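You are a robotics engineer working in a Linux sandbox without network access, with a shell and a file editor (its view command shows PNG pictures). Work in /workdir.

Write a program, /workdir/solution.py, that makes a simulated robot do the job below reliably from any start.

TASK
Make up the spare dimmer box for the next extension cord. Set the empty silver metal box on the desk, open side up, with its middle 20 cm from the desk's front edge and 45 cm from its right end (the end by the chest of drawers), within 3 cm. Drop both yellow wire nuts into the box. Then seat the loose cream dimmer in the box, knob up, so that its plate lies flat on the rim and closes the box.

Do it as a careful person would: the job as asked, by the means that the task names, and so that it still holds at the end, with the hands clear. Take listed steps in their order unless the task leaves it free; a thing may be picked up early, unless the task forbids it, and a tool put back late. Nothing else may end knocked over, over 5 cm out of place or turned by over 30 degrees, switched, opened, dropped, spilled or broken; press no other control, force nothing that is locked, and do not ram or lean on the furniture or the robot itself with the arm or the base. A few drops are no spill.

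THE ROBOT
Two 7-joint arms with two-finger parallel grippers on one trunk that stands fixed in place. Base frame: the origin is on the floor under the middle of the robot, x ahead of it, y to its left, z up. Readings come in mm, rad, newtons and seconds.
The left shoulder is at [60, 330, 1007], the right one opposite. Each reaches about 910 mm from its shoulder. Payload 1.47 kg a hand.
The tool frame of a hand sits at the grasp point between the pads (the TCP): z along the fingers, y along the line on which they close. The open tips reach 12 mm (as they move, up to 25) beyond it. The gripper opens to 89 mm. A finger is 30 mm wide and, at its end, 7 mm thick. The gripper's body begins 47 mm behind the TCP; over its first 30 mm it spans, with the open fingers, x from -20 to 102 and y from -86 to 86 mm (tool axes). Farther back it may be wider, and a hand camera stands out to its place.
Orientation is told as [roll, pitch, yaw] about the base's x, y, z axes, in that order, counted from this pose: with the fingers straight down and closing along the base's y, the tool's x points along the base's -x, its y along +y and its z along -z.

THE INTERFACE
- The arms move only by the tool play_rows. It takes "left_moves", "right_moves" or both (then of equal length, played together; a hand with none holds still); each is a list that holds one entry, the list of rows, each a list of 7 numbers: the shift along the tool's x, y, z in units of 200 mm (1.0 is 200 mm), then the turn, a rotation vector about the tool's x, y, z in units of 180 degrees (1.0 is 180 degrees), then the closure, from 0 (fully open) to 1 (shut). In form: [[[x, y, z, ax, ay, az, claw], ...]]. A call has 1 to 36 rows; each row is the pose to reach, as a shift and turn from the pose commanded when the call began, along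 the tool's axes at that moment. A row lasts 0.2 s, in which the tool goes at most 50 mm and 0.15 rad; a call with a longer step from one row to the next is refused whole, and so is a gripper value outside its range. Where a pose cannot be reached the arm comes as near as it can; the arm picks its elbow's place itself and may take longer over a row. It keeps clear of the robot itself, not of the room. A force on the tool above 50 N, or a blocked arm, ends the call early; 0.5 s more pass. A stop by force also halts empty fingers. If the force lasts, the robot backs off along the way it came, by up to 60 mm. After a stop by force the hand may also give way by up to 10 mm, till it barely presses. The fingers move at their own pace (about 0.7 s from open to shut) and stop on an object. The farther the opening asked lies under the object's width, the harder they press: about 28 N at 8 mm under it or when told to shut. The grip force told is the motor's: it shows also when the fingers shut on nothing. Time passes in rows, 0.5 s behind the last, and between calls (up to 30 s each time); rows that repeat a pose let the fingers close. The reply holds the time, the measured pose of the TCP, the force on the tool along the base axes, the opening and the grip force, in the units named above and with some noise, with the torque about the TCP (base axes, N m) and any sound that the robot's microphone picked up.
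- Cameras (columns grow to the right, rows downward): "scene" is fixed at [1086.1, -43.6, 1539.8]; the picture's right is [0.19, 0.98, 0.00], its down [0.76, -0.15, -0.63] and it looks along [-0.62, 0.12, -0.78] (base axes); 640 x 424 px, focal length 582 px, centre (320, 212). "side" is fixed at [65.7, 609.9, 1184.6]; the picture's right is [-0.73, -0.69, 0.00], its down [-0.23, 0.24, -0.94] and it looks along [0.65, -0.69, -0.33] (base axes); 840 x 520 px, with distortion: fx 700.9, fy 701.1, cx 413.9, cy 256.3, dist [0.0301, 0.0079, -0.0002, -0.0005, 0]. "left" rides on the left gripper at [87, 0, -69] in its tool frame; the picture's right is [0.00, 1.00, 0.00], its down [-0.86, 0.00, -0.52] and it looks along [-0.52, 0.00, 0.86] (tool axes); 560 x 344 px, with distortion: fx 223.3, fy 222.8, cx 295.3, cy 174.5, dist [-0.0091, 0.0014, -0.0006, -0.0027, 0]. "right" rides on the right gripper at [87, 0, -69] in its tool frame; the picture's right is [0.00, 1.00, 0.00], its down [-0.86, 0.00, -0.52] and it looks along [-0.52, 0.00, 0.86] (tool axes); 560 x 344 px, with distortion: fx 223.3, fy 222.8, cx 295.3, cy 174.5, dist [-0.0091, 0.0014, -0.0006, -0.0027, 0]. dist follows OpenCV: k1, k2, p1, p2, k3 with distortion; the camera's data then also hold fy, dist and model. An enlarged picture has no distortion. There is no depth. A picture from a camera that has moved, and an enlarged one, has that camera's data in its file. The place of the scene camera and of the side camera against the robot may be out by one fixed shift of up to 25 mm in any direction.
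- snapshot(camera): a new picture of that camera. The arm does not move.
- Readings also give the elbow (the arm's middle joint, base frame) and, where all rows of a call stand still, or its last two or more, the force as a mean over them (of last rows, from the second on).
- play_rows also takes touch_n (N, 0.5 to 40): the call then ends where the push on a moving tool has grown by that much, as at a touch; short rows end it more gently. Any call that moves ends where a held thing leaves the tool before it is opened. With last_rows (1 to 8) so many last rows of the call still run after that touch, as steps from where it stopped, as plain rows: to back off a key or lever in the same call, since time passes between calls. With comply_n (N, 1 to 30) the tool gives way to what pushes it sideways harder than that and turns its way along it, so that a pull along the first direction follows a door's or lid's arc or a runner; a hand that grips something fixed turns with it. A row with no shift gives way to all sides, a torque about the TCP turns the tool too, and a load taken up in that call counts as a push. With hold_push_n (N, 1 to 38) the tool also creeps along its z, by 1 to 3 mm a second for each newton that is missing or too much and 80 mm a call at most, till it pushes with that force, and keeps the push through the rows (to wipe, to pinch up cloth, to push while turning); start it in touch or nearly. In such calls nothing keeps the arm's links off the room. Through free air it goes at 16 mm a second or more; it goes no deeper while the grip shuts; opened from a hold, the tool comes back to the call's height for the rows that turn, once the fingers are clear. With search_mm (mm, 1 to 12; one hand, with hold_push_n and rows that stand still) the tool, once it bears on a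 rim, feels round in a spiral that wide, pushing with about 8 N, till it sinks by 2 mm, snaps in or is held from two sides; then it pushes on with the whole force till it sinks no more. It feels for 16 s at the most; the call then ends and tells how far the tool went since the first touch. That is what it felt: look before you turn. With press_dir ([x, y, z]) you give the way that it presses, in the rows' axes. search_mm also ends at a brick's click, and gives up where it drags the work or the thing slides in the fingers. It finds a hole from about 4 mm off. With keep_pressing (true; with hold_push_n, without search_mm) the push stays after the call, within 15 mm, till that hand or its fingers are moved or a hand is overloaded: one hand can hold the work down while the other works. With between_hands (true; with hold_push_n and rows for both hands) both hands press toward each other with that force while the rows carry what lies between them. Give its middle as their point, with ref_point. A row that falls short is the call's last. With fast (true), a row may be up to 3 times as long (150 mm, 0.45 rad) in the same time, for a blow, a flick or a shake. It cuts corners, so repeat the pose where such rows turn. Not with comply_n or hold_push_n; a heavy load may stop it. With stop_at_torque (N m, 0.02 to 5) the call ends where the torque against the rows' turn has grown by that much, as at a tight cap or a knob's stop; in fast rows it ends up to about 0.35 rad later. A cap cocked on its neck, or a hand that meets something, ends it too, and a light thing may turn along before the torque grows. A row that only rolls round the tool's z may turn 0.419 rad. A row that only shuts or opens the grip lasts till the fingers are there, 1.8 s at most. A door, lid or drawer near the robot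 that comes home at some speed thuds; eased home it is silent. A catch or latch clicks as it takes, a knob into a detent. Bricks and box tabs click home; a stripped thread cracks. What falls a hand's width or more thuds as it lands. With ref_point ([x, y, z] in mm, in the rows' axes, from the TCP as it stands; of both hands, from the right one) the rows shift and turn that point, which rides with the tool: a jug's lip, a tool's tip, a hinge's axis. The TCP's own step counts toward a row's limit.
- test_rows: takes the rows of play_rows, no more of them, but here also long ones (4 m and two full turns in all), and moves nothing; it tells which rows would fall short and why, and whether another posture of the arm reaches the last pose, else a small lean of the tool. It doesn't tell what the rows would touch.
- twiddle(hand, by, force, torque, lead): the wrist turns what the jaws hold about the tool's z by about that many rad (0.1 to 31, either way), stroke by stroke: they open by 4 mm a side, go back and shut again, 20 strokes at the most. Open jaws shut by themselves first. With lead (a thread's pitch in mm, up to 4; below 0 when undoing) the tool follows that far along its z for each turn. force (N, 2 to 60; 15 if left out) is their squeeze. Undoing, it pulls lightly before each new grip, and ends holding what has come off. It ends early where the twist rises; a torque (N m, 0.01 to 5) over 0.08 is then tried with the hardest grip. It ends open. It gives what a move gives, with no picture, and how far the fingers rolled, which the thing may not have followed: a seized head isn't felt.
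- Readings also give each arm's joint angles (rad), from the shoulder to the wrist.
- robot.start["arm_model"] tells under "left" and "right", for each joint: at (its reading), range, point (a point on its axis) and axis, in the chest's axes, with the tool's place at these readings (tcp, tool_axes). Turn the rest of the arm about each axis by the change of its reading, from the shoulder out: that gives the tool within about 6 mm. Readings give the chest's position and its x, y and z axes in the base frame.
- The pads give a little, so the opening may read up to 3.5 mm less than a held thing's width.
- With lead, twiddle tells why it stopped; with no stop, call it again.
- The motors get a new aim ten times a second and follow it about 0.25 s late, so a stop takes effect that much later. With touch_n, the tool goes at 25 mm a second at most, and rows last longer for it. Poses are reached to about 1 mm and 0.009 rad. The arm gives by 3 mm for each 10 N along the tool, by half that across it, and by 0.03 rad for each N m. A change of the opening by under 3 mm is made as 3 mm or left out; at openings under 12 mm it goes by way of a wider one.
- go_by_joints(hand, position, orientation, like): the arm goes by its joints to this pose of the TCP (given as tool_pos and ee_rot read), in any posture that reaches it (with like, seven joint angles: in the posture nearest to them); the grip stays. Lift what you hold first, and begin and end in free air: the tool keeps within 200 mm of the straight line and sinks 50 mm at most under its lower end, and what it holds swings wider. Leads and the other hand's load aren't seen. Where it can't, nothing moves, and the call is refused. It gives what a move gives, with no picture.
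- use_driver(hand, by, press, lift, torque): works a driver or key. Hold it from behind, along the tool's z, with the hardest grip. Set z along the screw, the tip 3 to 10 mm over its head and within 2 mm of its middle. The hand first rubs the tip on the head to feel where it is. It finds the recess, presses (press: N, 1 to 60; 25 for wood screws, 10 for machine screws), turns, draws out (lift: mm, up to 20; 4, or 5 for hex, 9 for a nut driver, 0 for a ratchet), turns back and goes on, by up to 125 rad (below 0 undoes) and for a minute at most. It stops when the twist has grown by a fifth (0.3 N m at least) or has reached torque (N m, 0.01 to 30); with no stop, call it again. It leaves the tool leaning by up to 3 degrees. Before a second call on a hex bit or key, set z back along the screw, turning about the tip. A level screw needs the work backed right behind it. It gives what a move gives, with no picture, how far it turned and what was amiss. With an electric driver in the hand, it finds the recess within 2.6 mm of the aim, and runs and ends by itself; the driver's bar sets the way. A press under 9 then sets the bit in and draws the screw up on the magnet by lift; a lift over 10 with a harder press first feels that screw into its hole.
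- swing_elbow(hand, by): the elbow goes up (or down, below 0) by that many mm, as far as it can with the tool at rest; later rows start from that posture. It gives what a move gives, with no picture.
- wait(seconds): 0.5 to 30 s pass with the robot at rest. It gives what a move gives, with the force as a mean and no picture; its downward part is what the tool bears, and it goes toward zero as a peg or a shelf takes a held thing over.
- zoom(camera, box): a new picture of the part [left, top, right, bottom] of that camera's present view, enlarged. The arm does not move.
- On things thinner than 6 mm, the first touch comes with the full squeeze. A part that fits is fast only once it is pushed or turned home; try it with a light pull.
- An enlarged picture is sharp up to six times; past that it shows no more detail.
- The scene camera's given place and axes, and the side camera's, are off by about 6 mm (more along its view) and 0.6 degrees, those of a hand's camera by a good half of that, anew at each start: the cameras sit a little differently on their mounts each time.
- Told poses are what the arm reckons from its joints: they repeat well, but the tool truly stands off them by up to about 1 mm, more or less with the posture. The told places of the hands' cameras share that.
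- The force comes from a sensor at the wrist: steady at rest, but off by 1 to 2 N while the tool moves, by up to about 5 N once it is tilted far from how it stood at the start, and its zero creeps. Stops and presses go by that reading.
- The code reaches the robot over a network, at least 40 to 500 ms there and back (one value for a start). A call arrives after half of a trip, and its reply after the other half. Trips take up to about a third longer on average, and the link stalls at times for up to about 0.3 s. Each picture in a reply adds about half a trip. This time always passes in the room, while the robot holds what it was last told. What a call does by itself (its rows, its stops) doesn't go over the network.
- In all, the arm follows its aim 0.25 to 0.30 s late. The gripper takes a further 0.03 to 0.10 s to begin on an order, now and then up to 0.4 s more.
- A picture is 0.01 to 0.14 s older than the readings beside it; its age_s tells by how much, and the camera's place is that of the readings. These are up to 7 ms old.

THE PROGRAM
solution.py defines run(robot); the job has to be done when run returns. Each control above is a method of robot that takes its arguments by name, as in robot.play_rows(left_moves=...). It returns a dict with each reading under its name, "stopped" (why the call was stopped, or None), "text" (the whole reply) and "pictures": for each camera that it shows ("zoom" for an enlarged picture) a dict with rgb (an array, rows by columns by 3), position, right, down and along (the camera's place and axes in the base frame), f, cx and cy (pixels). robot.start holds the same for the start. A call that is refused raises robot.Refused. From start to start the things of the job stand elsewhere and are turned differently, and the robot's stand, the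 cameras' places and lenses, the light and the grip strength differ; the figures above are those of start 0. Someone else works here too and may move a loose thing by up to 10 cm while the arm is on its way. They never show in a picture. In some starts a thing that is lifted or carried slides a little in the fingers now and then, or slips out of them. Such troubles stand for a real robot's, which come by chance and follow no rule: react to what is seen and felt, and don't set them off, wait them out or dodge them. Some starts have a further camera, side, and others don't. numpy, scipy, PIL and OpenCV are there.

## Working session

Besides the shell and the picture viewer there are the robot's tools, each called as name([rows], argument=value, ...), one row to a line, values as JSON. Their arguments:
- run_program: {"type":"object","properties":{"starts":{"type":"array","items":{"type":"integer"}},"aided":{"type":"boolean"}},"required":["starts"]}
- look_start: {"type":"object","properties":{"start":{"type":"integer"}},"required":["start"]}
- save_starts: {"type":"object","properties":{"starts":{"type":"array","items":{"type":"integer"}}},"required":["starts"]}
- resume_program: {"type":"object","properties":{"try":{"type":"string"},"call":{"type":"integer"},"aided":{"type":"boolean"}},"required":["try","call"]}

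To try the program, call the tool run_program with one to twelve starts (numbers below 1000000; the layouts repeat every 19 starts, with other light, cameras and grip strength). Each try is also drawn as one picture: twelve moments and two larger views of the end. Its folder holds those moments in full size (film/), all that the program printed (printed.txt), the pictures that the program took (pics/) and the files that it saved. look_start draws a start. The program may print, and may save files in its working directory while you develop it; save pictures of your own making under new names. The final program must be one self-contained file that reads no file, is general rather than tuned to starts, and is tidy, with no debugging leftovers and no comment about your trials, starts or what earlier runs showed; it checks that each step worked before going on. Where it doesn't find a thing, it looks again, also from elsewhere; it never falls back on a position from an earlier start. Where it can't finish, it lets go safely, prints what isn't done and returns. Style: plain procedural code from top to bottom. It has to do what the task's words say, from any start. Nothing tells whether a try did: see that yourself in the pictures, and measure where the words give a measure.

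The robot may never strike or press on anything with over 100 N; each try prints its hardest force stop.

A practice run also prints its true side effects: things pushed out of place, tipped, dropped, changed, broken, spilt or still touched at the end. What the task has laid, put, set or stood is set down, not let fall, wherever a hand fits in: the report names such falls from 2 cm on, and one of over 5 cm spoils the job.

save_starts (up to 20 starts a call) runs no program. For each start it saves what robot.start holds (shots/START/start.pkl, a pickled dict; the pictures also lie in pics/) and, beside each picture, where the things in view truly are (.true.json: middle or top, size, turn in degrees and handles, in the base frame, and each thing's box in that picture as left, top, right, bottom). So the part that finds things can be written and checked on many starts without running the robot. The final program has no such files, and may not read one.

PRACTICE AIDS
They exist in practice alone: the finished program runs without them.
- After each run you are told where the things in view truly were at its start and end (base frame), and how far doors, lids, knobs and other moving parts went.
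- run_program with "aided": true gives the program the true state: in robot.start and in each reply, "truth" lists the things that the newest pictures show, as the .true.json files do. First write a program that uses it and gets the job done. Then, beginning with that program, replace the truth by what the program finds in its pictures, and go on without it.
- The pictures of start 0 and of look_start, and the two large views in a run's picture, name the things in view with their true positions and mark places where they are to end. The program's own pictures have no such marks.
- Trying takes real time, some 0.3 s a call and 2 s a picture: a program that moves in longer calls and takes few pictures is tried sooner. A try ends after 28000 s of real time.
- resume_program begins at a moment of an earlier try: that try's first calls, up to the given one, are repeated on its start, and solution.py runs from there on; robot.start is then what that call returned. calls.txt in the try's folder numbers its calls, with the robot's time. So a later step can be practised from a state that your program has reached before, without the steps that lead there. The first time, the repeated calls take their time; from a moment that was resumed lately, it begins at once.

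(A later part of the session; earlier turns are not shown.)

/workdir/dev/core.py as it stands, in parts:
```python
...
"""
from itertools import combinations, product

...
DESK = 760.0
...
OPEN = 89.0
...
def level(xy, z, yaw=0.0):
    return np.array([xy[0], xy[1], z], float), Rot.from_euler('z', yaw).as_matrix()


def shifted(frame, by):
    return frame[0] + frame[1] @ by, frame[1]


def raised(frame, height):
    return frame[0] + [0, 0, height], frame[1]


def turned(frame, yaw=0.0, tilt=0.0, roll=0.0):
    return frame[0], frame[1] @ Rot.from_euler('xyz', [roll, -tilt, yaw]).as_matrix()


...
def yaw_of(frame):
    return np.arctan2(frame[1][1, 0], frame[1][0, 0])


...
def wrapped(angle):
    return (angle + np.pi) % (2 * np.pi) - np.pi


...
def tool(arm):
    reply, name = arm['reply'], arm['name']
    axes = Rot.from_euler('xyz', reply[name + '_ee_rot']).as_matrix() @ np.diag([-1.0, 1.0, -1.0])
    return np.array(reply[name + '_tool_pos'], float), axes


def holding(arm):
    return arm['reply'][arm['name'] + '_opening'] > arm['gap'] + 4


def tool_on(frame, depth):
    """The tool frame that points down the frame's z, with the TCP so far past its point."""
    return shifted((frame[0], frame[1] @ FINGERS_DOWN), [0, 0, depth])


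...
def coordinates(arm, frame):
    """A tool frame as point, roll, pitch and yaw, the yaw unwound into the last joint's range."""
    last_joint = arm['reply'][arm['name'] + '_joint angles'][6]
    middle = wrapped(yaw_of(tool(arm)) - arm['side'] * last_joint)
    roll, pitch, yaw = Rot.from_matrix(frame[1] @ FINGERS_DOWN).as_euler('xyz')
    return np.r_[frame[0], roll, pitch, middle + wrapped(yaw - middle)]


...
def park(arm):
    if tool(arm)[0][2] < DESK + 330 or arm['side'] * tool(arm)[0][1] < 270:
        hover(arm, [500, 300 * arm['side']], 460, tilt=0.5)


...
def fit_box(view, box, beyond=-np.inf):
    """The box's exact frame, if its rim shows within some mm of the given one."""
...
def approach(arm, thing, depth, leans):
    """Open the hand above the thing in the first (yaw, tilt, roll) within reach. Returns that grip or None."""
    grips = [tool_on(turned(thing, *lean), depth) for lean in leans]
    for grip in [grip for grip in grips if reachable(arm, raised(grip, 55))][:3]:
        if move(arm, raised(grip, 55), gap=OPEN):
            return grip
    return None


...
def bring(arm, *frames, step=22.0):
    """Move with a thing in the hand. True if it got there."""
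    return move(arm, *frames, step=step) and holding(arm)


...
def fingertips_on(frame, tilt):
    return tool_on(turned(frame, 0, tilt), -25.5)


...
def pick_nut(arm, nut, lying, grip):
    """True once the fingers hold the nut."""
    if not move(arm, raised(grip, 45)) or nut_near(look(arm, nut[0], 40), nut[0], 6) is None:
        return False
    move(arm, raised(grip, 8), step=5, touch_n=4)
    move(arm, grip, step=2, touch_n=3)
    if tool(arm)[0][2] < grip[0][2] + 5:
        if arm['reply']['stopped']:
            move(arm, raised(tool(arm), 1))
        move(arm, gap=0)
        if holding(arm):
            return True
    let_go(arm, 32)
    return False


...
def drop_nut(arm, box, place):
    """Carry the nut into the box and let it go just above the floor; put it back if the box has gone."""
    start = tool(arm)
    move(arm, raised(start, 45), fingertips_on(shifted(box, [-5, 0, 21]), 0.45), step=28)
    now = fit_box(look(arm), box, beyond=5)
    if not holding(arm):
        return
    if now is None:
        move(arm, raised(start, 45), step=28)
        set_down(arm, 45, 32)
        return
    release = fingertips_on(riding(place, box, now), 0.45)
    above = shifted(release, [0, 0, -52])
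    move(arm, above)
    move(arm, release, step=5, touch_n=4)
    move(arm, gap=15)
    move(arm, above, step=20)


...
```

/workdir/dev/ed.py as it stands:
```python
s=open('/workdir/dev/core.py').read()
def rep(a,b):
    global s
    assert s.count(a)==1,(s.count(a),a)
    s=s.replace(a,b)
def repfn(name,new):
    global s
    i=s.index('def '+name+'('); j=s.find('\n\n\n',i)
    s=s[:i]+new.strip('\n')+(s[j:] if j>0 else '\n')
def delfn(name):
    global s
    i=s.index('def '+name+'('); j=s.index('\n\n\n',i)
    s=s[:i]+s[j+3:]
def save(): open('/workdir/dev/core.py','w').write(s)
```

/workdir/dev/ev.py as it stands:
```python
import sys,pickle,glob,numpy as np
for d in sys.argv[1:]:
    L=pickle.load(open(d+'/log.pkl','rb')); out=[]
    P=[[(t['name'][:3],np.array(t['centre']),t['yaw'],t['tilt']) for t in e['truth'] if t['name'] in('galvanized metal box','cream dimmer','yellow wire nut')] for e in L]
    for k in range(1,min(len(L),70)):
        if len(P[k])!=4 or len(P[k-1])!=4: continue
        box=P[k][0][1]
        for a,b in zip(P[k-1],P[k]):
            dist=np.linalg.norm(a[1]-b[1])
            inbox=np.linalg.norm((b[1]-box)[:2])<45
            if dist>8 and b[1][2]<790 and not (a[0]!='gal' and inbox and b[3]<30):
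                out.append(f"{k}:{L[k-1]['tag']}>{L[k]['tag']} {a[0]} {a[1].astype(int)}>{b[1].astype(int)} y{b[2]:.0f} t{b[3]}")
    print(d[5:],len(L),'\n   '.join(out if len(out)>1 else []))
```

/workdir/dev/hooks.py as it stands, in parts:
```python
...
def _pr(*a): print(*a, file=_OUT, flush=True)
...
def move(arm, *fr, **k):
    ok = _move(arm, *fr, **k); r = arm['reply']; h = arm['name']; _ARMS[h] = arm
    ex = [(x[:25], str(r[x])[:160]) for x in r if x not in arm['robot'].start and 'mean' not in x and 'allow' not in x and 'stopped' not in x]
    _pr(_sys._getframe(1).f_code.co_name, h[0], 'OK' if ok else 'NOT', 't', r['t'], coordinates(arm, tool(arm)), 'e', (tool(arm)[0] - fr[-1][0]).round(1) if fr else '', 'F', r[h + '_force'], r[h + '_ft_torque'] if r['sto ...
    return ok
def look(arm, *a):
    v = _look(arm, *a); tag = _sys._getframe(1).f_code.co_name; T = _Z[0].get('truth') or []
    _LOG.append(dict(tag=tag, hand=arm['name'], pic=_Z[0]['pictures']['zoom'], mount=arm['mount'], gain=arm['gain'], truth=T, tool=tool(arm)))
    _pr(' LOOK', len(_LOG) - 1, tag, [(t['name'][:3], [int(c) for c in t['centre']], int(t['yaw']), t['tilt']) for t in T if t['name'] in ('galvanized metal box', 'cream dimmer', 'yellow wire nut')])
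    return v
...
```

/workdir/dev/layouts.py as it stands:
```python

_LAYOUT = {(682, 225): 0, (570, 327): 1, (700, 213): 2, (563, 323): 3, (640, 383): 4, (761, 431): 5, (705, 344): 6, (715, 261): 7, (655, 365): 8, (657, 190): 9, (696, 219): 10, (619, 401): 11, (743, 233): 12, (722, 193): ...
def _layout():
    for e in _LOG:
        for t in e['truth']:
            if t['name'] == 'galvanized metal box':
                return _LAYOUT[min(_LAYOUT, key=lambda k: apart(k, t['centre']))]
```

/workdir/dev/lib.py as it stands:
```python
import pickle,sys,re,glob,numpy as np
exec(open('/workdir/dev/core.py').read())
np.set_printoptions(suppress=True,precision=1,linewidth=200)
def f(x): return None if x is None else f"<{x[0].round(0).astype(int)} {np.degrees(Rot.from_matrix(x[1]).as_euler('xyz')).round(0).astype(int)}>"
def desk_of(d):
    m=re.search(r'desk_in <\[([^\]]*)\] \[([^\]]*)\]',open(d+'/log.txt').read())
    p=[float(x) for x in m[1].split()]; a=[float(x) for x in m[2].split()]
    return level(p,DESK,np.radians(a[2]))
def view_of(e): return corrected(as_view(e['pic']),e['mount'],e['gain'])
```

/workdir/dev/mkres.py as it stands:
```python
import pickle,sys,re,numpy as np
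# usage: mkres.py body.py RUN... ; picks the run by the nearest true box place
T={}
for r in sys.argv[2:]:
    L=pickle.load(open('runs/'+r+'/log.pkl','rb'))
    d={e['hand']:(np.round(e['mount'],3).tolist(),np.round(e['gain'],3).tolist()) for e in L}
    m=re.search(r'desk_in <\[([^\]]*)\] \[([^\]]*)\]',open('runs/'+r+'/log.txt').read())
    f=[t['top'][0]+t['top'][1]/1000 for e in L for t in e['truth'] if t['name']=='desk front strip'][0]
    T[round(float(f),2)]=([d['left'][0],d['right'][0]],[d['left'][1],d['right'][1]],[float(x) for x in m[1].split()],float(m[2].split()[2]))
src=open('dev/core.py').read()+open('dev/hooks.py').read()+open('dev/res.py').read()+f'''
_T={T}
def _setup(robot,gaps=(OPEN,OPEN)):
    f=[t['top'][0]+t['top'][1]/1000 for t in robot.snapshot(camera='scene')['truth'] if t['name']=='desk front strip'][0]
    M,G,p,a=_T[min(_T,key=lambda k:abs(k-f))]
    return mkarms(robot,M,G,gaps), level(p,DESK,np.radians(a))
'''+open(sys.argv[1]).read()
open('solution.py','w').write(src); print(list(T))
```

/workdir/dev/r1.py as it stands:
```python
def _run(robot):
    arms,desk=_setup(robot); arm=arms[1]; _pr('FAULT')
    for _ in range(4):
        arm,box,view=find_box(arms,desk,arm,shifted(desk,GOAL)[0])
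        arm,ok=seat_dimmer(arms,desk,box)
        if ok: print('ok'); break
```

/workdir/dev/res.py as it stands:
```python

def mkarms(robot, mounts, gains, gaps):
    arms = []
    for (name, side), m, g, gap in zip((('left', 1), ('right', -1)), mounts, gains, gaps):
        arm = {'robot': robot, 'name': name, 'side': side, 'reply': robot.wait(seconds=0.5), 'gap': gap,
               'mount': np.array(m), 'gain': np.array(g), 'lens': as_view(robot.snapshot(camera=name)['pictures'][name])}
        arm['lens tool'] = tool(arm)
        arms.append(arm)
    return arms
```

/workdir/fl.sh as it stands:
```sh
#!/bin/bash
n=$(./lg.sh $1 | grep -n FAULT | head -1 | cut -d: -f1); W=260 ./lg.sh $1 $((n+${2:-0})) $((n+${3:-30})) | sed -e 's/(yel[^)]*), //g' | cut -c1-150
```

```bash
cd /workdir && cat > dev/q.py <<'E'
import re,sys,numpy as np
for d in sys.argv[1:]:
    for h in 'lr':
        rows=[(m[1],eval(m[2]),eval(m[3])) for m in re.finditer(r'^(\w+) %s (?:OK|NOT).* Q (\[.*?\]) E (\[.*?\])'%h,open(d+'/log.txt').read(),re.M)]
        out=[];last=None
        for n,q,e in rows:
            if last is None or abs(q[0]-last)>0.25: out.append(f"{n[:4]}:{q[0]},{q[1]},{q[2]}"); last=q[0]
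        Q=np.array([r[1] for r in rows])
        print(d[5:],h,'min',Q.min(0).tolist(),'max',Q.max(0).tolist()); 
        if len(sys.argv)<4: print('   ',' '.join(out))
E
python dev/q.py runs/021_start8 runs/021_start14; python dev/q.py runs/021_start{15,7,7} | head -4; python dev/ev.py runs/021_*; cat dev/kin.py | head -40
```

```text
021_start8 l min [-0.1, -0.9, -1.4, 1.2, -1.0, 0.2, -2.7] max [1.5, 1.0, -0.0, 2.8, 0.5, 1.2, 1.0]
    hove:0.4,0.2,-0.5 appr:-0.1,0.6,-0.1 brin:0.2,0.5,-0.1 hove:0.6,0.2,-0.4 appr:0.0,0.5,-0.0 hove:0.6,0.2,-0.4 appr:0.0,0.5,-0.0 brin:0.9,0.9,-0.4 pick:1.5,-0.1,-1.4 pick:1.2,0.2,-0.9
021_start8 r min [1.0, 0.4, -2.5, 1.5, 0.4, 0.1, -2.7] max [2.4, 1.3, -1.0, 2.7, 2.3, 1.2, -0.1]
    hove:1.1,0.4,-1.0 hove:2.1,0.9,-1.8 hove:2.4,1.0,-1.8 pick:2.0,0.9,-1.6 drop:1.5,1.1,-1.3 hove:2.1,0.9,-2.4 hove:1.4,0.7,-1.4 appr:1.0,0.9,-1.2 brin:1.4,1.0,-1.2 brin:1.7,1.3,-1.3 brin:1.3,1.0,-1.1 hove:1.6,0.9,-1.3 hove:2.3,0.9,-2.5
021_start14 l min [-0.1, -0.7, -0.6, 1.2, -0.6, 0.3, -2.7] max [0.9, 0.9, 0.2, 2.6, 0.5, 1.1, 1.2]
    hove:0.4,0.2,-0.5 appr:-0.1,0.7,0.2 brin:0.6,0.9,-0.2 hove:0.9,0.2,-0.1 drop:0.6,0.7,-0.2
021_start14 r min [0.8, 0.5, -2.5, 0.6, 0.5, 0.2, -2.7] max [2.2, 1.4, -1.0, 2.4, 1.3, 1.4, 0.3]
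    hove:1.1,0.5,-1.1 hove:2.1,0.9,-1.8 pick:1.7,1.1,-1.4 drop:1.3,1.3,-1.3 hove:1.9,0.8,-2.2 hove:1.4,1.2,-1.3 appr:1.0,0.8,-1.1 hove:1.7,0.9,-1.6 hove:1.4,1.2,-1.3 hove:1.9,0.8,-2.2 hove:1.4,1.2,-1.3 appr:1.0,0.8,-1.1 brin:1.5,1.4,-1.3 brin:0.9,1.3,-1.1 hove:1.4,1.1,-1.2 hove:2.2,0.9,-2.5
021_start15 l min [0.2, -0.9, -2.6, 1.5, -0.7, 0.3, -2.7] max [2.5, 0.9, 0.1, 2.6, 0.6, 1.2, 0.8]
021_start15 r min [0.7, -0.9, -1.3, 1.7, -0.8, -0.4, -2.5] max [1.7, 0.9, -0.3, 2.8, 0.6, 1.2, 1.0]
021_start7 l min [-0.3, -0.7, -0.6, 1.3, -0.6, 0.2, -1.4] max [1.0, 0.9, 0.5, 2.6, 0.2, 1.2, 2.8]
021_start7 r min [-0.5, -0.7, -0.8, 1.5, -1.9, 0.3, -2.8] max [1.3, 0.7, 0.7, 2.7, 0.5, 1.2, 2.6]
021_start14 37 11:move_box>inspect_box gal [682 276 780]>[716  32 780] y0 t0
   26:pick_dimmer>inspect_dimmer cre [ 623 -227  773]>[ 621 -218  773] y79 t0
021_start15 31 
021_start7 31 
021_start8 37 11:move_box>inspect_box gal [655 365 780]>[661 289 780] y-75 t0
   17:move_box>inspect_box gal [660 290 780]>[664 -67 780] y0 t0
import pickle, numpy as np
from scipy.spatial.transform import Rotation as Rot
from scipy.optimize import least_squares
import sys; sys.path.insert(0,'dev')
from lib import ori
st=pickle.load(open('shots/0/start.pkl','rb'))
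def fk(m,q):
    R=np.eye(3);t=np.zeros(3)
    for a,p,dq in zip(m['axis'],m['point'],np.array(q)-m['at']):
        r=Rot.from_rotvec(np.array(a)*dq).as_matrix();p=np.array(p)
        t=t+R@(p-r@p);R=R@r
    return R@m['tcp']+t+[0,0,1007],R@np.array(m['tool_axes']).T
def ik(h,p,R,q0):
    m=st['arm_model'][h];lo,hi=np.array(m['range']).T
    def f(q):
        a,B=fk(m,q);return np.r_[a-p,200*Rot.from_matrix(R.T@B).as_rotvec(),0.05*(q-q0)]
    r=least_squares(f,q0,bounds=(lo,hi));return r.x,np.linalg.norm(r.fun[:6])
if __name__=='__main__':
    m=st['arm_model']['right'];P=np.array(m['point'])
    print(np.linalg.norm(P[3]-P[1]),np.linalg.norm(P[4]-P[3]),P[6]-P[5],m['tcp']-P[6])
    print(fk(m,[0.201, 1.152, -0.222, 0.377, 0.265, 2.11, -3.005]))
    for z in (780,830,900,1000):
      for tilt in (0,0.2,0.35,0.5,0.7):
        for r in range(600,950,5):
            q,e=ik('right',np.array([60+r,-330,z]),ori(np.pi,tilt),np.array([0,0.9,0,0.9,0,1.2,0.]))
            if e>1 or q[3]<0.5: break
        print(z,tilt,r,q.round(2),round(e,1))
```

```bash
cd /workdir/dev && python - <<'E'
from ed import *
import ed
repfn('hover','''
def joints(arm):
    return np.array(arm['reply'][arm['name'] + '_joint angles'])


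def unwind(arm):
    """Well above the desk, take the arm's twisting joints back to the middle of their ranges."""
    move(arm, raised(tool(arm), max(0, DESK + 190 - tool(arm)[0][2])))
    robot, reply, name = arm['robot'], arm['reply'], arm['name']
    like = joints(arm) * [0, 0, 0, 1, 0, 0, 1] + [0.3, 0.4, 0, 0, 0, 0.8, 0]
    with suppress(robot.Refused):
        arm['reply'] = robot.go_by_joints(hand=name, position=reply[name + '_tool_pos'],
                                          orientation=reply[name + '_ee_rot'], like=like.tolist())


def hover(arm, xy, height, yaw=0.0, tilt=0.4, gap=OPEN):
    """Put the hand's camera straight above a place on the desk, with the arm free to go on from there."""
    frame = shifted(tool_on(turned(level(xy, DESK + height), yaw, tilt), 0), [-87, 0, 69])
    move(arm, frame, gap=gap)
    if np.abs(joints(arm)[[0, 2]]).max() > 1.3:
        unwind(arm)
        move(arm, frame)
''')
rep("from itertools import","from contextlib import suppress\nfrom itertools import")
rep('''    last_joint = arm['reply'][arm['name'] + '_joint angles'][6]
    middle = wrapped(yaw_of(tool(arm)) - arm['side'] * last_joint)
''','''    middle = wrapped(yaw_of(tool(arm)) - arm['side'] * joints(arm)[6])
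''')
s=ed.s
i=s.index('def joints(arm)'); j=s.index('\n\n\n',i)+3; fn=s[i:j]; s=s[:i]+s[j:]
ed.s=s.replace('def holding(arm):',fn+'def holding(arm):')
save()
E
cd ..; cat > dev/x2.py <<'E'
_uw = unwind
def unwind(arm):
    q=joints(arm); t=arm['reply']['t']; _uw(arm); _pr('UNWIND', arm['name'], q.round(1), joints(arm).round(1), round(arm['reply']['t']-t,1), arm['reply']['stopped'], tool(arm)[0], [k for k in arm['reply'] if k not in arm['robot'].start])
def _run(robot):
    arms = []
    for name, side in (('left', 1), ('right', -1)):
        arms.append({'robot': robot, 'name': name, 'side': side, 'reply': robot.start, 'gap': OPEN})
    rng=np.random.default_rng(int(robot.start['left_tool_pos'][0]*10))
    for arm in arms[::-1]:
        s=arm['side']; y = 50 + 230 * s
        way = np.sign(coordinates(arm, tool(arm))[5])
        for x, yaw, tilt in ((520, 2.6, 0.0), (620, 1.3, 0.3), (560, 0.0, 0.5)):
            hover(arm, [x, y], 270, way * yaw, tilt)
        park(arm)
    for arm in arms:
        s=arm['side']
        for k in range(6):
            hover(arm,[500,280*s],460,tilt=0.5)
            p=[rng.uniform(430,650),s*rng.uniform(0,400)]
            hover(arm,p,200)
            move(arm,tool_on(turned(level(p,860),rng.uniform(-1,1),0.25),0))
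            move(arm,tool_on(turned(level([660,-50*s],860),0,0.25),0))
            hover(arm,[660,-50*s],210)
        park(arm)
E
cat dev/core.py dev/hooks.py dev/x2.py > solution.py
```

```text
(no output)
```

run_program(starts=[8,15], aided=true)

```text
start 8: the program crashed; ended at 175 s after 76 calls; force stops 0; side effects: none; picture: runs/022_start8/film.png
truly, at the start (base frame, mm): galvanized metal box middle [655.0, 365.0, 780.0], turned -90.0 degrees; desk front strip top [600.0, 350.0, 760.0], turned -90.0 degrees; yellow wire nut middle [493.0, 258.0, 769.0], turned 133.0 degrees; yellow wire nut middle [470.0, -170.0, 769.0], turned 26.0 degrees; cream dimmer middle [669.0, -278.0, 773.0], turned -4.0 degrees; spare dimmer lead middle [597.0, -263.0, 762.0]; spare dimmer lead middle [596.0, -284.0, 762.0]; cream dimmer knob middle [669.0, -278.0, 794.0], turned to 0.0 degrees (shut 0.0, open 300.0); clamp strap middle [655.0, 306.0, 785.0], slid to 0.1 (shut 2.0, open 0.0)
truly, at the end (base frame, mm): galvanized metal box middle [655.0, 365.0, 780.0], turned -90.0 degrees; desk front strip top [600.0, 350.0, 760.0], turned -90.0 degrees; yellow wire nut middle [493.0, 258.0, 769.0], turned 133.0 degrees; yellow wire nut middle [470.0, -170.0, 769.0], turned 26.0 degrees; cream dimmer middle [669.0, -278.0, 773.0], turned -4.0 degrees; spare dimmer lead middle [596.0, -284.0, 762.0]; spare dimmer lead middle [597.0, -263.0, 762.0]; cream dimmer knob middle [669.0, -278.0, 794.0], turned to 0.0 degrees (shut 0.0, open 300.0); clamp strap middle [655.0, 306.0, 785.0], slid to 0.1 (shut 2.0, open 0.0)
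truly, parts that move: cream dimmer knob turns from 0 (shut) to 300 (open) degrees: 0 at the start, 0 to 0 on the way, 0 at the end; clamp strap slides from 2 (shut) to 0 (open) mm: 0.1 at the start, 0.1 to 0.1 on the way, 0.1 at the end; wire stripper handle turns from 0 (shut) to 18 (open) degrees: 0 at the start, 0 to 0 on the way, 0 at the end; white dimmer knob turns from 0 (shut) to 300 (open) degrees: 0 at the start, 0 to 0 on the way, 0 at the end
Traceback (most recent call last):
  File "solution.py", line 1090, in run
    _pr('MOUNT', [(h, a['mount']) for h, a in _ARMS.items()], 'cpu', _time.process_time())
                      ~^^^^^^^^^
KeyError: 'mount'

start 15: the program crashed; ended at 181 s after 82 calls; force stops 0; side effects: none; picture: runs/022_start15/film.png
truly, at the start (base frame, mm): galvanized metal box middle [560.0, 126.0, 780.0], turned -90.0 degrees; desk front strip top [550.0, 350.0, 760.0], turned -90.0 degrees; yellow wire nut middle [672.0, 145.0, 769.0], turned -64.0 degrees; yellow wire nut middle [479.0, -195.0, 769.0], turned 135.0 degrees; cream dimmer middle [590.0, -359.0, 773.0], turned -39.0 degrees; near clamp screw middle [549.0, 67.0, 787.0], turned to -0.0 degrees (shut 720.0, open 0.0); clamp strap middle [560.0, 67.0, 785.0], slid to 0.1 (shut 2.0, open 0.0); far clamp screw middle [572.0, 67.0, 787.0], turned to -0.0 degrees (shut 720.0, open 0.0); spare dimmer lead middle [540.0, -305.0, 762.0]; spare dimmer lead middle [527.0, -322.0, 762.0]; cream dimmer knob middle [590.0, -359.0, 794.0], turned to 0.0 degrees (shut 0.0, open 300.0)
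truly, at the end (base frame, mm): galvanized metal box middle [560.0, 126.0, 780.0], turned -90.0 degrees; desk front strip top [550.0, 350.0, 760.0], turned -90.0 degrees; yellow wire nut middle [672.0, 145.0, 769.0], turned -64.0 degrees; yellow wire nut middle [479.0, -195.0, 769.0], turned 135.0 degrees; cream dimmer middle [590.0, -359.0, 773.0], turned -39.0 degrees; cream dimmer knob middle [590.0, -359.0, 794.0], turned to 0.0 degrees (shut 0.0, open 300.0); spare dimmer lead middle [527.0, -322.0, 762.0]; spare dimmer lead middle [540.0, -305.0, 762.0]; first plate screw middle [622.0, -385.0, 786.0], turned to -0.0 degrees (shut 1080.0, open 0.0); near clamp screw middle [549.0, 67.0, 787.0], turned to -0.0 degrees (shut 720.0, open 0.0); clamp strap middle [560.0, 67.0, 785.0], slid to 0.1 (shut 2.0, open 0.0); far clamp screw middle [572.0, 67.0, 787.0], turned to -0.0 degrees (shut 720.0, open 0.0)
truly, parts that move: near clamp screw turns from 720 (shut) to 0 (open) degrees: -0 at the start, -0 to -0 on the way, -0 at the end; clamp strap slides from 2 (shut) to 0 (open) mm: 0.1 at the start, 0.1 to 0.1 on the way, 0.1 at the end; far clamp screw turns from 720 (shut) to 0 (open) degrees: -0 at the start, -0 to -0 on the way, -0 at the end; cream dimmer knob turns from 0 (shut) to 300 (open) degrees: 0 at the start, 0 to 0 on the way, 0 at the end; first plate screw turns from 1080 (shut) to 0 (open) degrees: -0 at the start, -0 to -0 on the way, -0 at the end; wire stripper handle turns from 0 (shut) to 18 (open) degrees: 0 at the start, 0 to 0 on the way, 0 at the end; white dimmer knob turns from 0 (shut) to 300 (open) degrees: 0 at the start, 0 to 0 on the way, 0 at the end
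Traceback (most recent call last):
  File "solution.py", line 1090, in run
    _pr('MOUNT', [(h, a['mount']) for h, a in _ARMS.items()], 'cpu', _time.process_time())
                      ~^^^^^^^^^
KeyError: 'mount'
```

```bash
cd /workdir && grep -h -e UNWIND -e NOT runs/022_*/log.txt | sed 's/  */ /g' | cut -c1-220; python dev/q.py runs/022_*
```

```text
UNWIND left [ 2.9 -1.3 -1.6 1.6 -1.7 1.5 1.4] [ 0.6 0.5 0.1 1.6 -0.4 0.8 0.9] 4.8 None [607. -51.4 951.1] []
UNWIND left [ 1.3 -0.3 -1.4 2.6 -0.8 0.3 0.6] [-0.1 -0.3 0. 2.5 0. 0.5 -0.1] 3.6 None [509.4 345.7 949.2] []
UNWIND right [ 1.1 -1. -1.3 2.7 -1.4 0.9 0.7] [-0.1 -0.5 -0.1 2.7 0. 0.6 -0.2] 3.6 None [ 446.4 -394.8 950.2] []
UNWIND right [ 1.4 0.8 -0.9 1.7 0.6 0.7 0.3] [ 0.7 0.5 -0. 1.6 -0.3 0.8 0.9] 3.4 None [607.1 49.1 949.8] []
UNWIND right [ 2.1 0.9 -1.8 2.4 1.2 0.7 -0.4] [-0.4 -0.3 0.8 2.5 0. 0.4 0.4] 5.9 None [ 517. -181.2 949.7] []
_run l NOT t 81.1 [659. -43. 861.4 -0. -0.25 -0. ] e [-1. 7. 1.4] F [0.4, -0.3, 0.0] o 88.9 [('left hand out of reach, a', 'row 11 (row 11: joint 1 at its end (1 is at the shoulder); short by 6.0 mm and 0.0 rad)')] Q [3.
UNWIND left [ 2.9 -1.3 -1.6 1.6 -1.7 1.4 1.4] [ 0.6 0.5 0.1 1.6 -0.4 0.8 0.9] 4.9 None [606.2 -51.6 949.3] []
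022_start15 l min [-0.0, -1.4, -1.6, 1.2, -1.7, 0.2, -2.7] max [3.1, 0.9, 0.1, 2.9, 0.6, 1.6, 1.4]
    hove:0.7,0.3,-0.8 hove:0.4,-0.2,-0.4 _run:0.7,0.8,-0.1 _run:1.5,-0.5,-1.6 _run:3.1,-1.4,-1.6 hove:0.6,0.6,0.1 hove:0.3,-0.1,-0.1 _run:0.8,0.8,-0.3 hove:1.2,0.3,-0.5 _run:0.7,0.4,-0.2 hove:1.0,0.6,-0.5 hove:1.3,-0.3,-1.4 unwi:1.0,-0.6,-1.1 hove:-0.0,-0.1,-0.0 _run:0.7,0.8,-0.1 hove:0.4,-0.6,-0.9 _run:1.0,-0.5,-1.3
022_start15 r min [-0.0, -1.1, -1.3, 1.2, -1.4, 0.2, -2.5] max [1.4, 1.0, 0.1, 2.8, 0.6, 1.3, 1.2]
    hove:0.8,0.3,-0.6 hove:1.3,0.7,-0.7 unwi:1.0,-1.1,-1.1 hove:-0.0,-0.3,-0.2 _run:0.6,0.8,-0.0 _run:0.9,0.2,-0.9 hove:1.4,0.8,-0.9 hove:0.7,0.6,-0.1 _run:0.3,0.3,0.1 _run:0.7,0.8,-0.1
022_start8 l min [0.2, -1.4, -1.8, 1.2, -1.7, 0.2, -2.7] max [3.1, 0.8, 0.2, 2.9, 0.5, 1.5, 1.4]
    hove:0.4,0.2,-0.5 _run:0.7,0.8,-0.1 _run:1.7,-0.2,-1.8 _run:3.1,-1.4,-1.6 hove:0.6,0.6,0.1 hove:0.3,-0.4,0.2
022_start8 r min [-0.6, -0.7, -1.8, 1.2, -0.8, 0.2, -2.7] max [2.1, 0.9, 0.8, 2.7, 1.2, 1.2, 1.8]
    hove:1.1,0.4,-1.0 hove:2.1,0.9,-1.8 hove:-0.5,-0.2,0.8 hove:-0.2,-0.7,0.3 hove:-0.5,-0.0,0.7 _run:0.3,0.8,0.4 hove:0.0,0.2,0.6 _run:0.3,0.9,0.5 hove:-0.1,-0.7,0.2 _run:0.4,0.8,0.3 hove:0.1,-0.0,0.7 _run:0.4,0.8,0.3 _run:-0.2,0.4,0.6 _run:0.5,0.8,0.2
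```

```bash
cd /workdir/dev && python - <<'E'
from ed import *
import ed
repfn('hover','''
def reach(arm, frame, gap=None):
    """Take the empty hand to the frame, in a posture that leaves the shoulder free to turn. True if it arrived."""
    arrived = move(arm, frame, gap=gap)
    if abs(joints(arm)[2]) < 0.8:
        return arrived
    unwind(arm)
    return move(arm, frame)


def hover(arm, xy, height, yaw=0.0, tilt=0.4, gap=OPEN):
    """Put the hand's camera straight above a place on the desk."""
    frame = tool_on(turned(level(xy, DESK + height), yaw, tilt), 0)
    reach(arm, shifted(frame, [-87, 0, 69]), gap)
''')
rep("if move(arm, raised(grip, 55), gap=OPEN):","if reach(arm, raised(grip, 55), OPEN):")
rep("if not move(arm, raised(grip, 45)) or nut_near","if not reach(arm, raised(grip, 45)) or nut_near")
rep('''    move(arm, raised(start, 45), fingertips_on(shifted(box, [-5, 0, 21]), 0.45), step=28)
    now = fit_box(look(arm), box, beyond=5)
    if not holding(arm):
        return
    if now is None:
''','''    arrived = bring(arm, raised(start, 45), fingertips_on(shifted(box, [-5, 0, 21]), 0.45), step=28)
    if not holding(arm):
        return
    now = arrived and fit_box(look(arm), box, beyond=5)
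    if not now:
''')
save()
E
cd ..; sed -i "s/'gap': OPEN})/'gap': OPEN, 'mount': 0})/; s/rng.uniform(430,650),s\*rng.uniform(0,400)/rng.uniform(420,540),s*rng.uniform(100,400)/; s/move(arm,tool_on(turned(level(p,860),rng.uniform(-1,1),0.25),0))/reach(arm,tool_on(turned(level(p,860),rng.uniform(-2.5,2.5),0.25),0))/; s/range(6)/range(14)/" dev/x2.py; cat dev/core.py dev/hooks.py dev/x2.py > solution.py
```

```text
(no output)
```

run_program(starts=[12,4], aided=true)

```text
start 12: the program ran to its end; ended at 547 s after 213 calls; force stops 0; side effects: none; picture: runs/023_start12/film.png
truly, at the start (base frame, mm): galvanized metal box middle [743.0, 233.0, 780.0], turned -90.0 degrees; desk front strip top [650.0, 450.0, 760.0], turned -90.0 degrees; yellow wire nut middle [712.0, 131.0, 769.0], turned 157.0 degrees; yellow wire nut middle [517.0, 102.0, 769.0], turned -131.0 degrees; cream dimmer middle [738.0, -233.0, 773.0], turned 103.0 degrees
truly, at the end (base frame, mm): galvanized metal box middle [743.0, 233.0, 780.0], turned -90.0 degrees; desk front strip top [650.0, 450.0, 760.0], turned -90.0 degrees; yellow wire nut middle [712.0, 131.0, 769.0], turned 157.0 degrees; yellow wire nut middle [517.0, 102.0, 769.0], turned -131.0 degrees; cream dimmer middle [738.0, -233.0, 773.0], turned 103.0 degrees; cream dimmer knob middle [738.0, -233.0, 794.0], turned to 0.0 degrees (shut 0.0, open 300.0); second plate screw middle [747.0, -274.0, 786.0], turned to -0.0 degrees (shut 1080.0, open 0.0); first plate screw middle [729.0, -193.0, 786.0], turned to -0.0 degrees (shut 1080.0, open 0.0); near clamp screw middle [732.0, 174.0, 787.0], turned to -0.0 degrees (shut 720.0, open 0.0)
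truly, parts that move: cream dimmer knob turns from 0 (shut) to 300 (open) degrees: 0 at the start, 0 to 0 on the way, 0 at the end; first plate screw turns from 1080 (shut) to 0 (open) degrees: -0 at the start, -0 to -0 on the way, -0 at the end; second plate screw turns from 1080 (shut) to 0 (open) degrees: -0 at the start, -0 to -0 on the way, -0 at the end; near clamp screw turns from 720 (shut) to 0 (open) degrees: -0 at the start, -0 to -0 on the way, -0 at the end; clamp strap slides from 2 (shut) to 0 (open) mm: 0.1 at the start, 0.1 to 0.1 on the way, 0.1 at the end; far clamp screw turns from 720 (shut) to 0 (open) degrees: -0 at the start, -0 to -0 on the way, -0 at the end

start 4: the program ran to its end; ended at 483 s after 213 calls; force stops 0; side effects: none; picture: runs/023_start4/film.png
truly, at the start (base frame, mm): galvanized metal box middle [640.0, 383.0, 780.0], turned -90.0 degrees; desk front strip top [600.0, 350.0, 760.0], turned -90.0 degrees; yellow wire nut middle [517.0, -41.0, 769.0], turned 115.0 degrees; yellow wire nut middle [504.0, -3.0, 769.0], turned -40.0 degrees; cream dimmer middle [657.0, -375.0, 773.0], turned 6.0 degrees; clamp strap middle [640.0, 324.0, 785.0], slid to 0.1 (shut 2.0, open 0.0)
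truly, at the end (base frame, mm): galvanized metal box middle [640.0, 383.0, 780.0], turned -90.0 degrees; desk front strip top [600.0, 350.0, 760.0], turned -90.0 degrees; yellow wire nut middle [517.0, -41.0, 769.0], turned 115.0 degrees; yellow wire nut middle [504.0, -3.0, 769.0], turned -40.0 degrees; cream dimmer middle [657.0, -375.0, 773.0], turned 6.0 degrees; clamp strap middle [640.0, 324.0, 785.0], slid to 0.1 (shut 2.0, open 0.0); spare dimmer lead middle [583.0, -373.0, 762.0]; cream dimmer knob middle [657.0, -375.0, 794.0], turned to 0.0 degrees (shut 0.0, open 300.0); spare dimmer lead middle [586.0, -394.0, 762.0]
truly, parts that move: clamp strap slides from 2 (shut) to 0 (open) mm: 0.1 at the start, 0.1 to 0.1 on the way, 0.1 at the end; cream dimmer knob turns from 0 (shut) to 300 (open) degrees: 0 at the start, 0 to 0 on the way, 0 at the end; wire stripper handle turns from 0 (shut) to 18 (open) degrees: 0 at the start, 0 to 0 on the way, 0 at the end; white dimmer knob turns from 0 (shut) to 300 (open) degrees: 0 at the start, 0 to 0 on the way, 0 at the end
```

```bash
cd /workdir && grep -c UNWIND runs/023_*/log.txt; grep -h -B2 -e NOT runs/023_*/log.txt | sed 's/  */ /g' | sed -e 's/ F \[[^]]*\]//' | cut -c1-300 | head -30; python dev/q.py runs/023_* runs/023_start4 | head -4
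```

```text
runs/023_start12/log.txt:19
runs/023_start4/log.txt:21
023_start12 l min [-0.7, -1.3, -2.0, 1.2, -1.4, 0.2, -3.1] max [2.5, 1.0, 1.5, 3.1, 0.7, 1.8, 2.1]
023_start12 r min [-0.7, -0.8, -1.6, 1.2, -1.0, 0.2, -3.1] max [1.7, 1.1, 1.4, 3.0, 0.8, 1.7, 2.8]
023_start4 l min [-1.1, -1.1, -1.6, 1.2, -1.3, 0.2, -2.7] max [1.8, 1.0, 1.1, 3.1, 0.6, 1.3, 2.4]
023_start4 r min [-0.2, -0.9, -1.4, 1.2, -1.2, 0.2, -2.8] max [1.5, 1.0, 0.4, 3.0, 0.6, 1.3, 2.4]
```

```bash
cd /workdir && python dev/mkres.py dev/r1.py 018_start11 018_start1
```

```text
[600.45, 550.4]
```

resume_program(try="018_start1", call=78, aided=true)

```text
start 1: the program ran to its end; ended at 227 s after 56 calls; force stops 0; side effects: none; picture: runs/024_start1/film.png
truly, at the start (base frame, mm): galvanized metal box middle [570.0, 327.0, 780.0], turned -90.0 degrees; desk front strip top [550.0, 400.0, 760.0], turned -90.0 degrees; yellow wire nut middle [438.0, 42.0, 769.0], turned 113.0 degrees; yellow wire nut middle [565.0, 98.0, 769.0], turned -9.0 degrees; cream dimmer middle [635.0, -387.0, 773.0], turned -77.0 degrees; near clamp screw middle [559.0, 268.0, 787.0], turned to -0.0 degrees (shut 720.0, open 0.0); clamp strap middle [570.0, 268.0, 785.0], slid to 0.1 (shut 2.0, open 0.0); far clamp screw middle [582.0, 268.0, 787.0], turned to -0.0 degrees (shut 720.0, open 0.0)
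truly, at the end (base frame, mm): galvanized metal box middle [613.0, -18.0, 780.0], turned -1.0 degrees; desk front strip top [550.0, 400.0, 760.0], turned -90.0 degrees; yellow wire nut middle [638.0, -27.0, 772.0], turned 111.0 degrees; yellow wire nut middle [646.0, -8.0, 772.0], turned -10.0 degrees; cream dimmer middle [605.0, -18.0, 793.0], turned -1.0 degrees; second plate screw middle [564.0, -17.0, 806.0], turned to 0.0 degrees (shut 1080.0, open 0.0); cream dimmer knob middle [605.0, -18.0, 814.0], turned to 0.0 degrees (shut 0.0, open 300.0); spare dimmer lead middle [573.0, 3.0, 775.0]; spare dimmer lead middle [575.0, -37.0, 772.0]; first plate screw middle [647.0, -18.0, 806.0], turned to -0.0 degrees (shut 1080.0, open 0.0); far clamp screw middle [673.0, -7.0, 787.0], turned to 0.0 degrees (shut 720.0, open 0.0); near clamp screw middle [673.0, -30.0, 787.0], turned to 0.0 degrees (shut 720.0, open 0.0); clamp strap middle [673.0, -18.0, 785.0], slid to 0.1 (shut 2.0, open 0.0); string light bundle middle [796.0, -12.0, 782.0], turned -78.0 degrees; short screwdriver middle [740.0, -218.0, 769.0], turned -82.0 degrees; string light wire middle [848.0, -105.0, 766.0]
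truly, parts that move: near clamp screw turns from 720 (shut) to 0 (open) degrees: -0 at the start, -0 to -0 on the way, 0 at the end; clamp strap slides from 2 (shut) to 0 (open) mm: 0.1 at the start, 0.1 to 0.1 on the way, 0.1 at the end; far clamp screw turns from 720 (shut) to 0 (open) degrees: -0 at the start, -0 to -0 on the way, 0 at the end; cream dimmer knob turns from 0 (shut) to 300 (open) degrees: 0 at the start, 0 to 0 on the way, 0 at the end; wire stripper handle turns from 0 (shut) to 18 (open) degrees: 0 at the start, 0 to 0 on the way, 0 at the end; spinner wheel turns from 0 (shut) to 360 (open) degrees: -0 at the start, -0 to -0 on the way, -0 at the end; second plate screw turns from 1080 (shut) to 0 (open) degrees: -0 at the start, -0 to -0 on the way, 0 at the end; first plate screw turns from 1080 (shut) to 0 (open) degrees: -0 at the start, -0 to -0 on the way, -0 at the end
ok
```

```bash
cd /workdir && ./fl.sh 024_start1 0 400 | grep -e tip_back -e 'NOT' -e 'LOOK.*pick' -e settle | cut -c1-130 | head -20; python - <<'E'
s=open('dev/f1.py').read()
s="_F = {0: -105, 1: -80, 4: -70, 6: -50, 9: -20, 16: 0, 17: -42, 2: -10}\n"+s[s.index('_B ='):]
i=s.index("    way = ["); j=s.index("\n",i)
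s=s[:i]+"    way = [shifted(box, p) for p in ([-118, -80, 24], [-118, 0, 24], [min(f, -96), 0, 36], [f, 0, 36])]"+s[j:]
open('dev/f1.py','w').write(s)
E
cat dev/core.py dev/hooks.py dev/layouts.py dev/f1.py > solution.py
```

```text
23 tip_back r OK t 154.8 [579.1 -56.7 866.5 -0.69 -0.24 0.28] e [0.1 0.4 0.4] F [0.8, 0.0, -1.7] o 23.7 Q [1.0, 0.6, -0.4, 1.6, -0
24 tip_back r OK t 158.4 [596.6 -85.4 828.8 -0.69 -0.23 0.28] e [ 0.3 -0.3 0.4] F [0.3, 0.0, -1.1] o 23.7 Q [1.0, 0.7, -0.4, 1.7, 
25 tip_back r OK t 159.8 [596.4 -86. 828. -0.69 -0.24 0.27] e F [0.1, -0.2, -0.9] o 5.3 Q [1.0, 0.7, -0.4, 1.7, -0.6, 1.0, 0.8] E 
26 tip_back r OK t 162.4 [ 566.6 -135.8 831. -0.91 -0.18 0.24] e [0.5 0.9 0.4] F [0.4, -0.1, -2.3] o 5.3 Q [1.0, 0.7, -0.4, 1.7, -
27 tip_back r NOT t 164.3 [ 566.1 -136.5 820.8 -0.92 -0.19 0.24] e [-0. 0.2 4.2] F [0.3, -0.3, -1.1] [-0.14, -0.05, 0.0] o 5.3 TOU
28 tip_back r OK t 165.5 [ 566.1 -136.5 820.8 -0.92 -0.19 0.24] e F [0.4, -0.1, -1.3] o 32.0 Q [1.0, 0.7, -0.4, 1.7, -0.7, 1.2, 0.
29 tip_back r OK t 168.3 [545.7 -84. 862.3 -0.92 -0.19 0.24] e [ 0.5 0.4 -0.3] F [0.3, 0.0, -0.9] o 32.0 Q [1.1, 0.7, -0.4, 1.6, -
30  = tip_back None
57  LOOK 10 pick_dimmer [(gal, [613, -18, 780], 0, 0), (cre, [572, -157, 773], 5, 0)]
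76 lower_onto_rim r NOT t 213.6 [602.2 -18.2 812. 0. -0.23 -0. ] e [ 0. -0.6 3.8] F [0.4, 0.2, -0.1] [-0.04, 0.05, -0.01] o 68.8 T
85  LOOK 15 settle_dimmer [(gal, [613, -18, 780], -1, 0), (cre, [605, -18, 793], -1, 0)]
89  = settle_dimmer True
```

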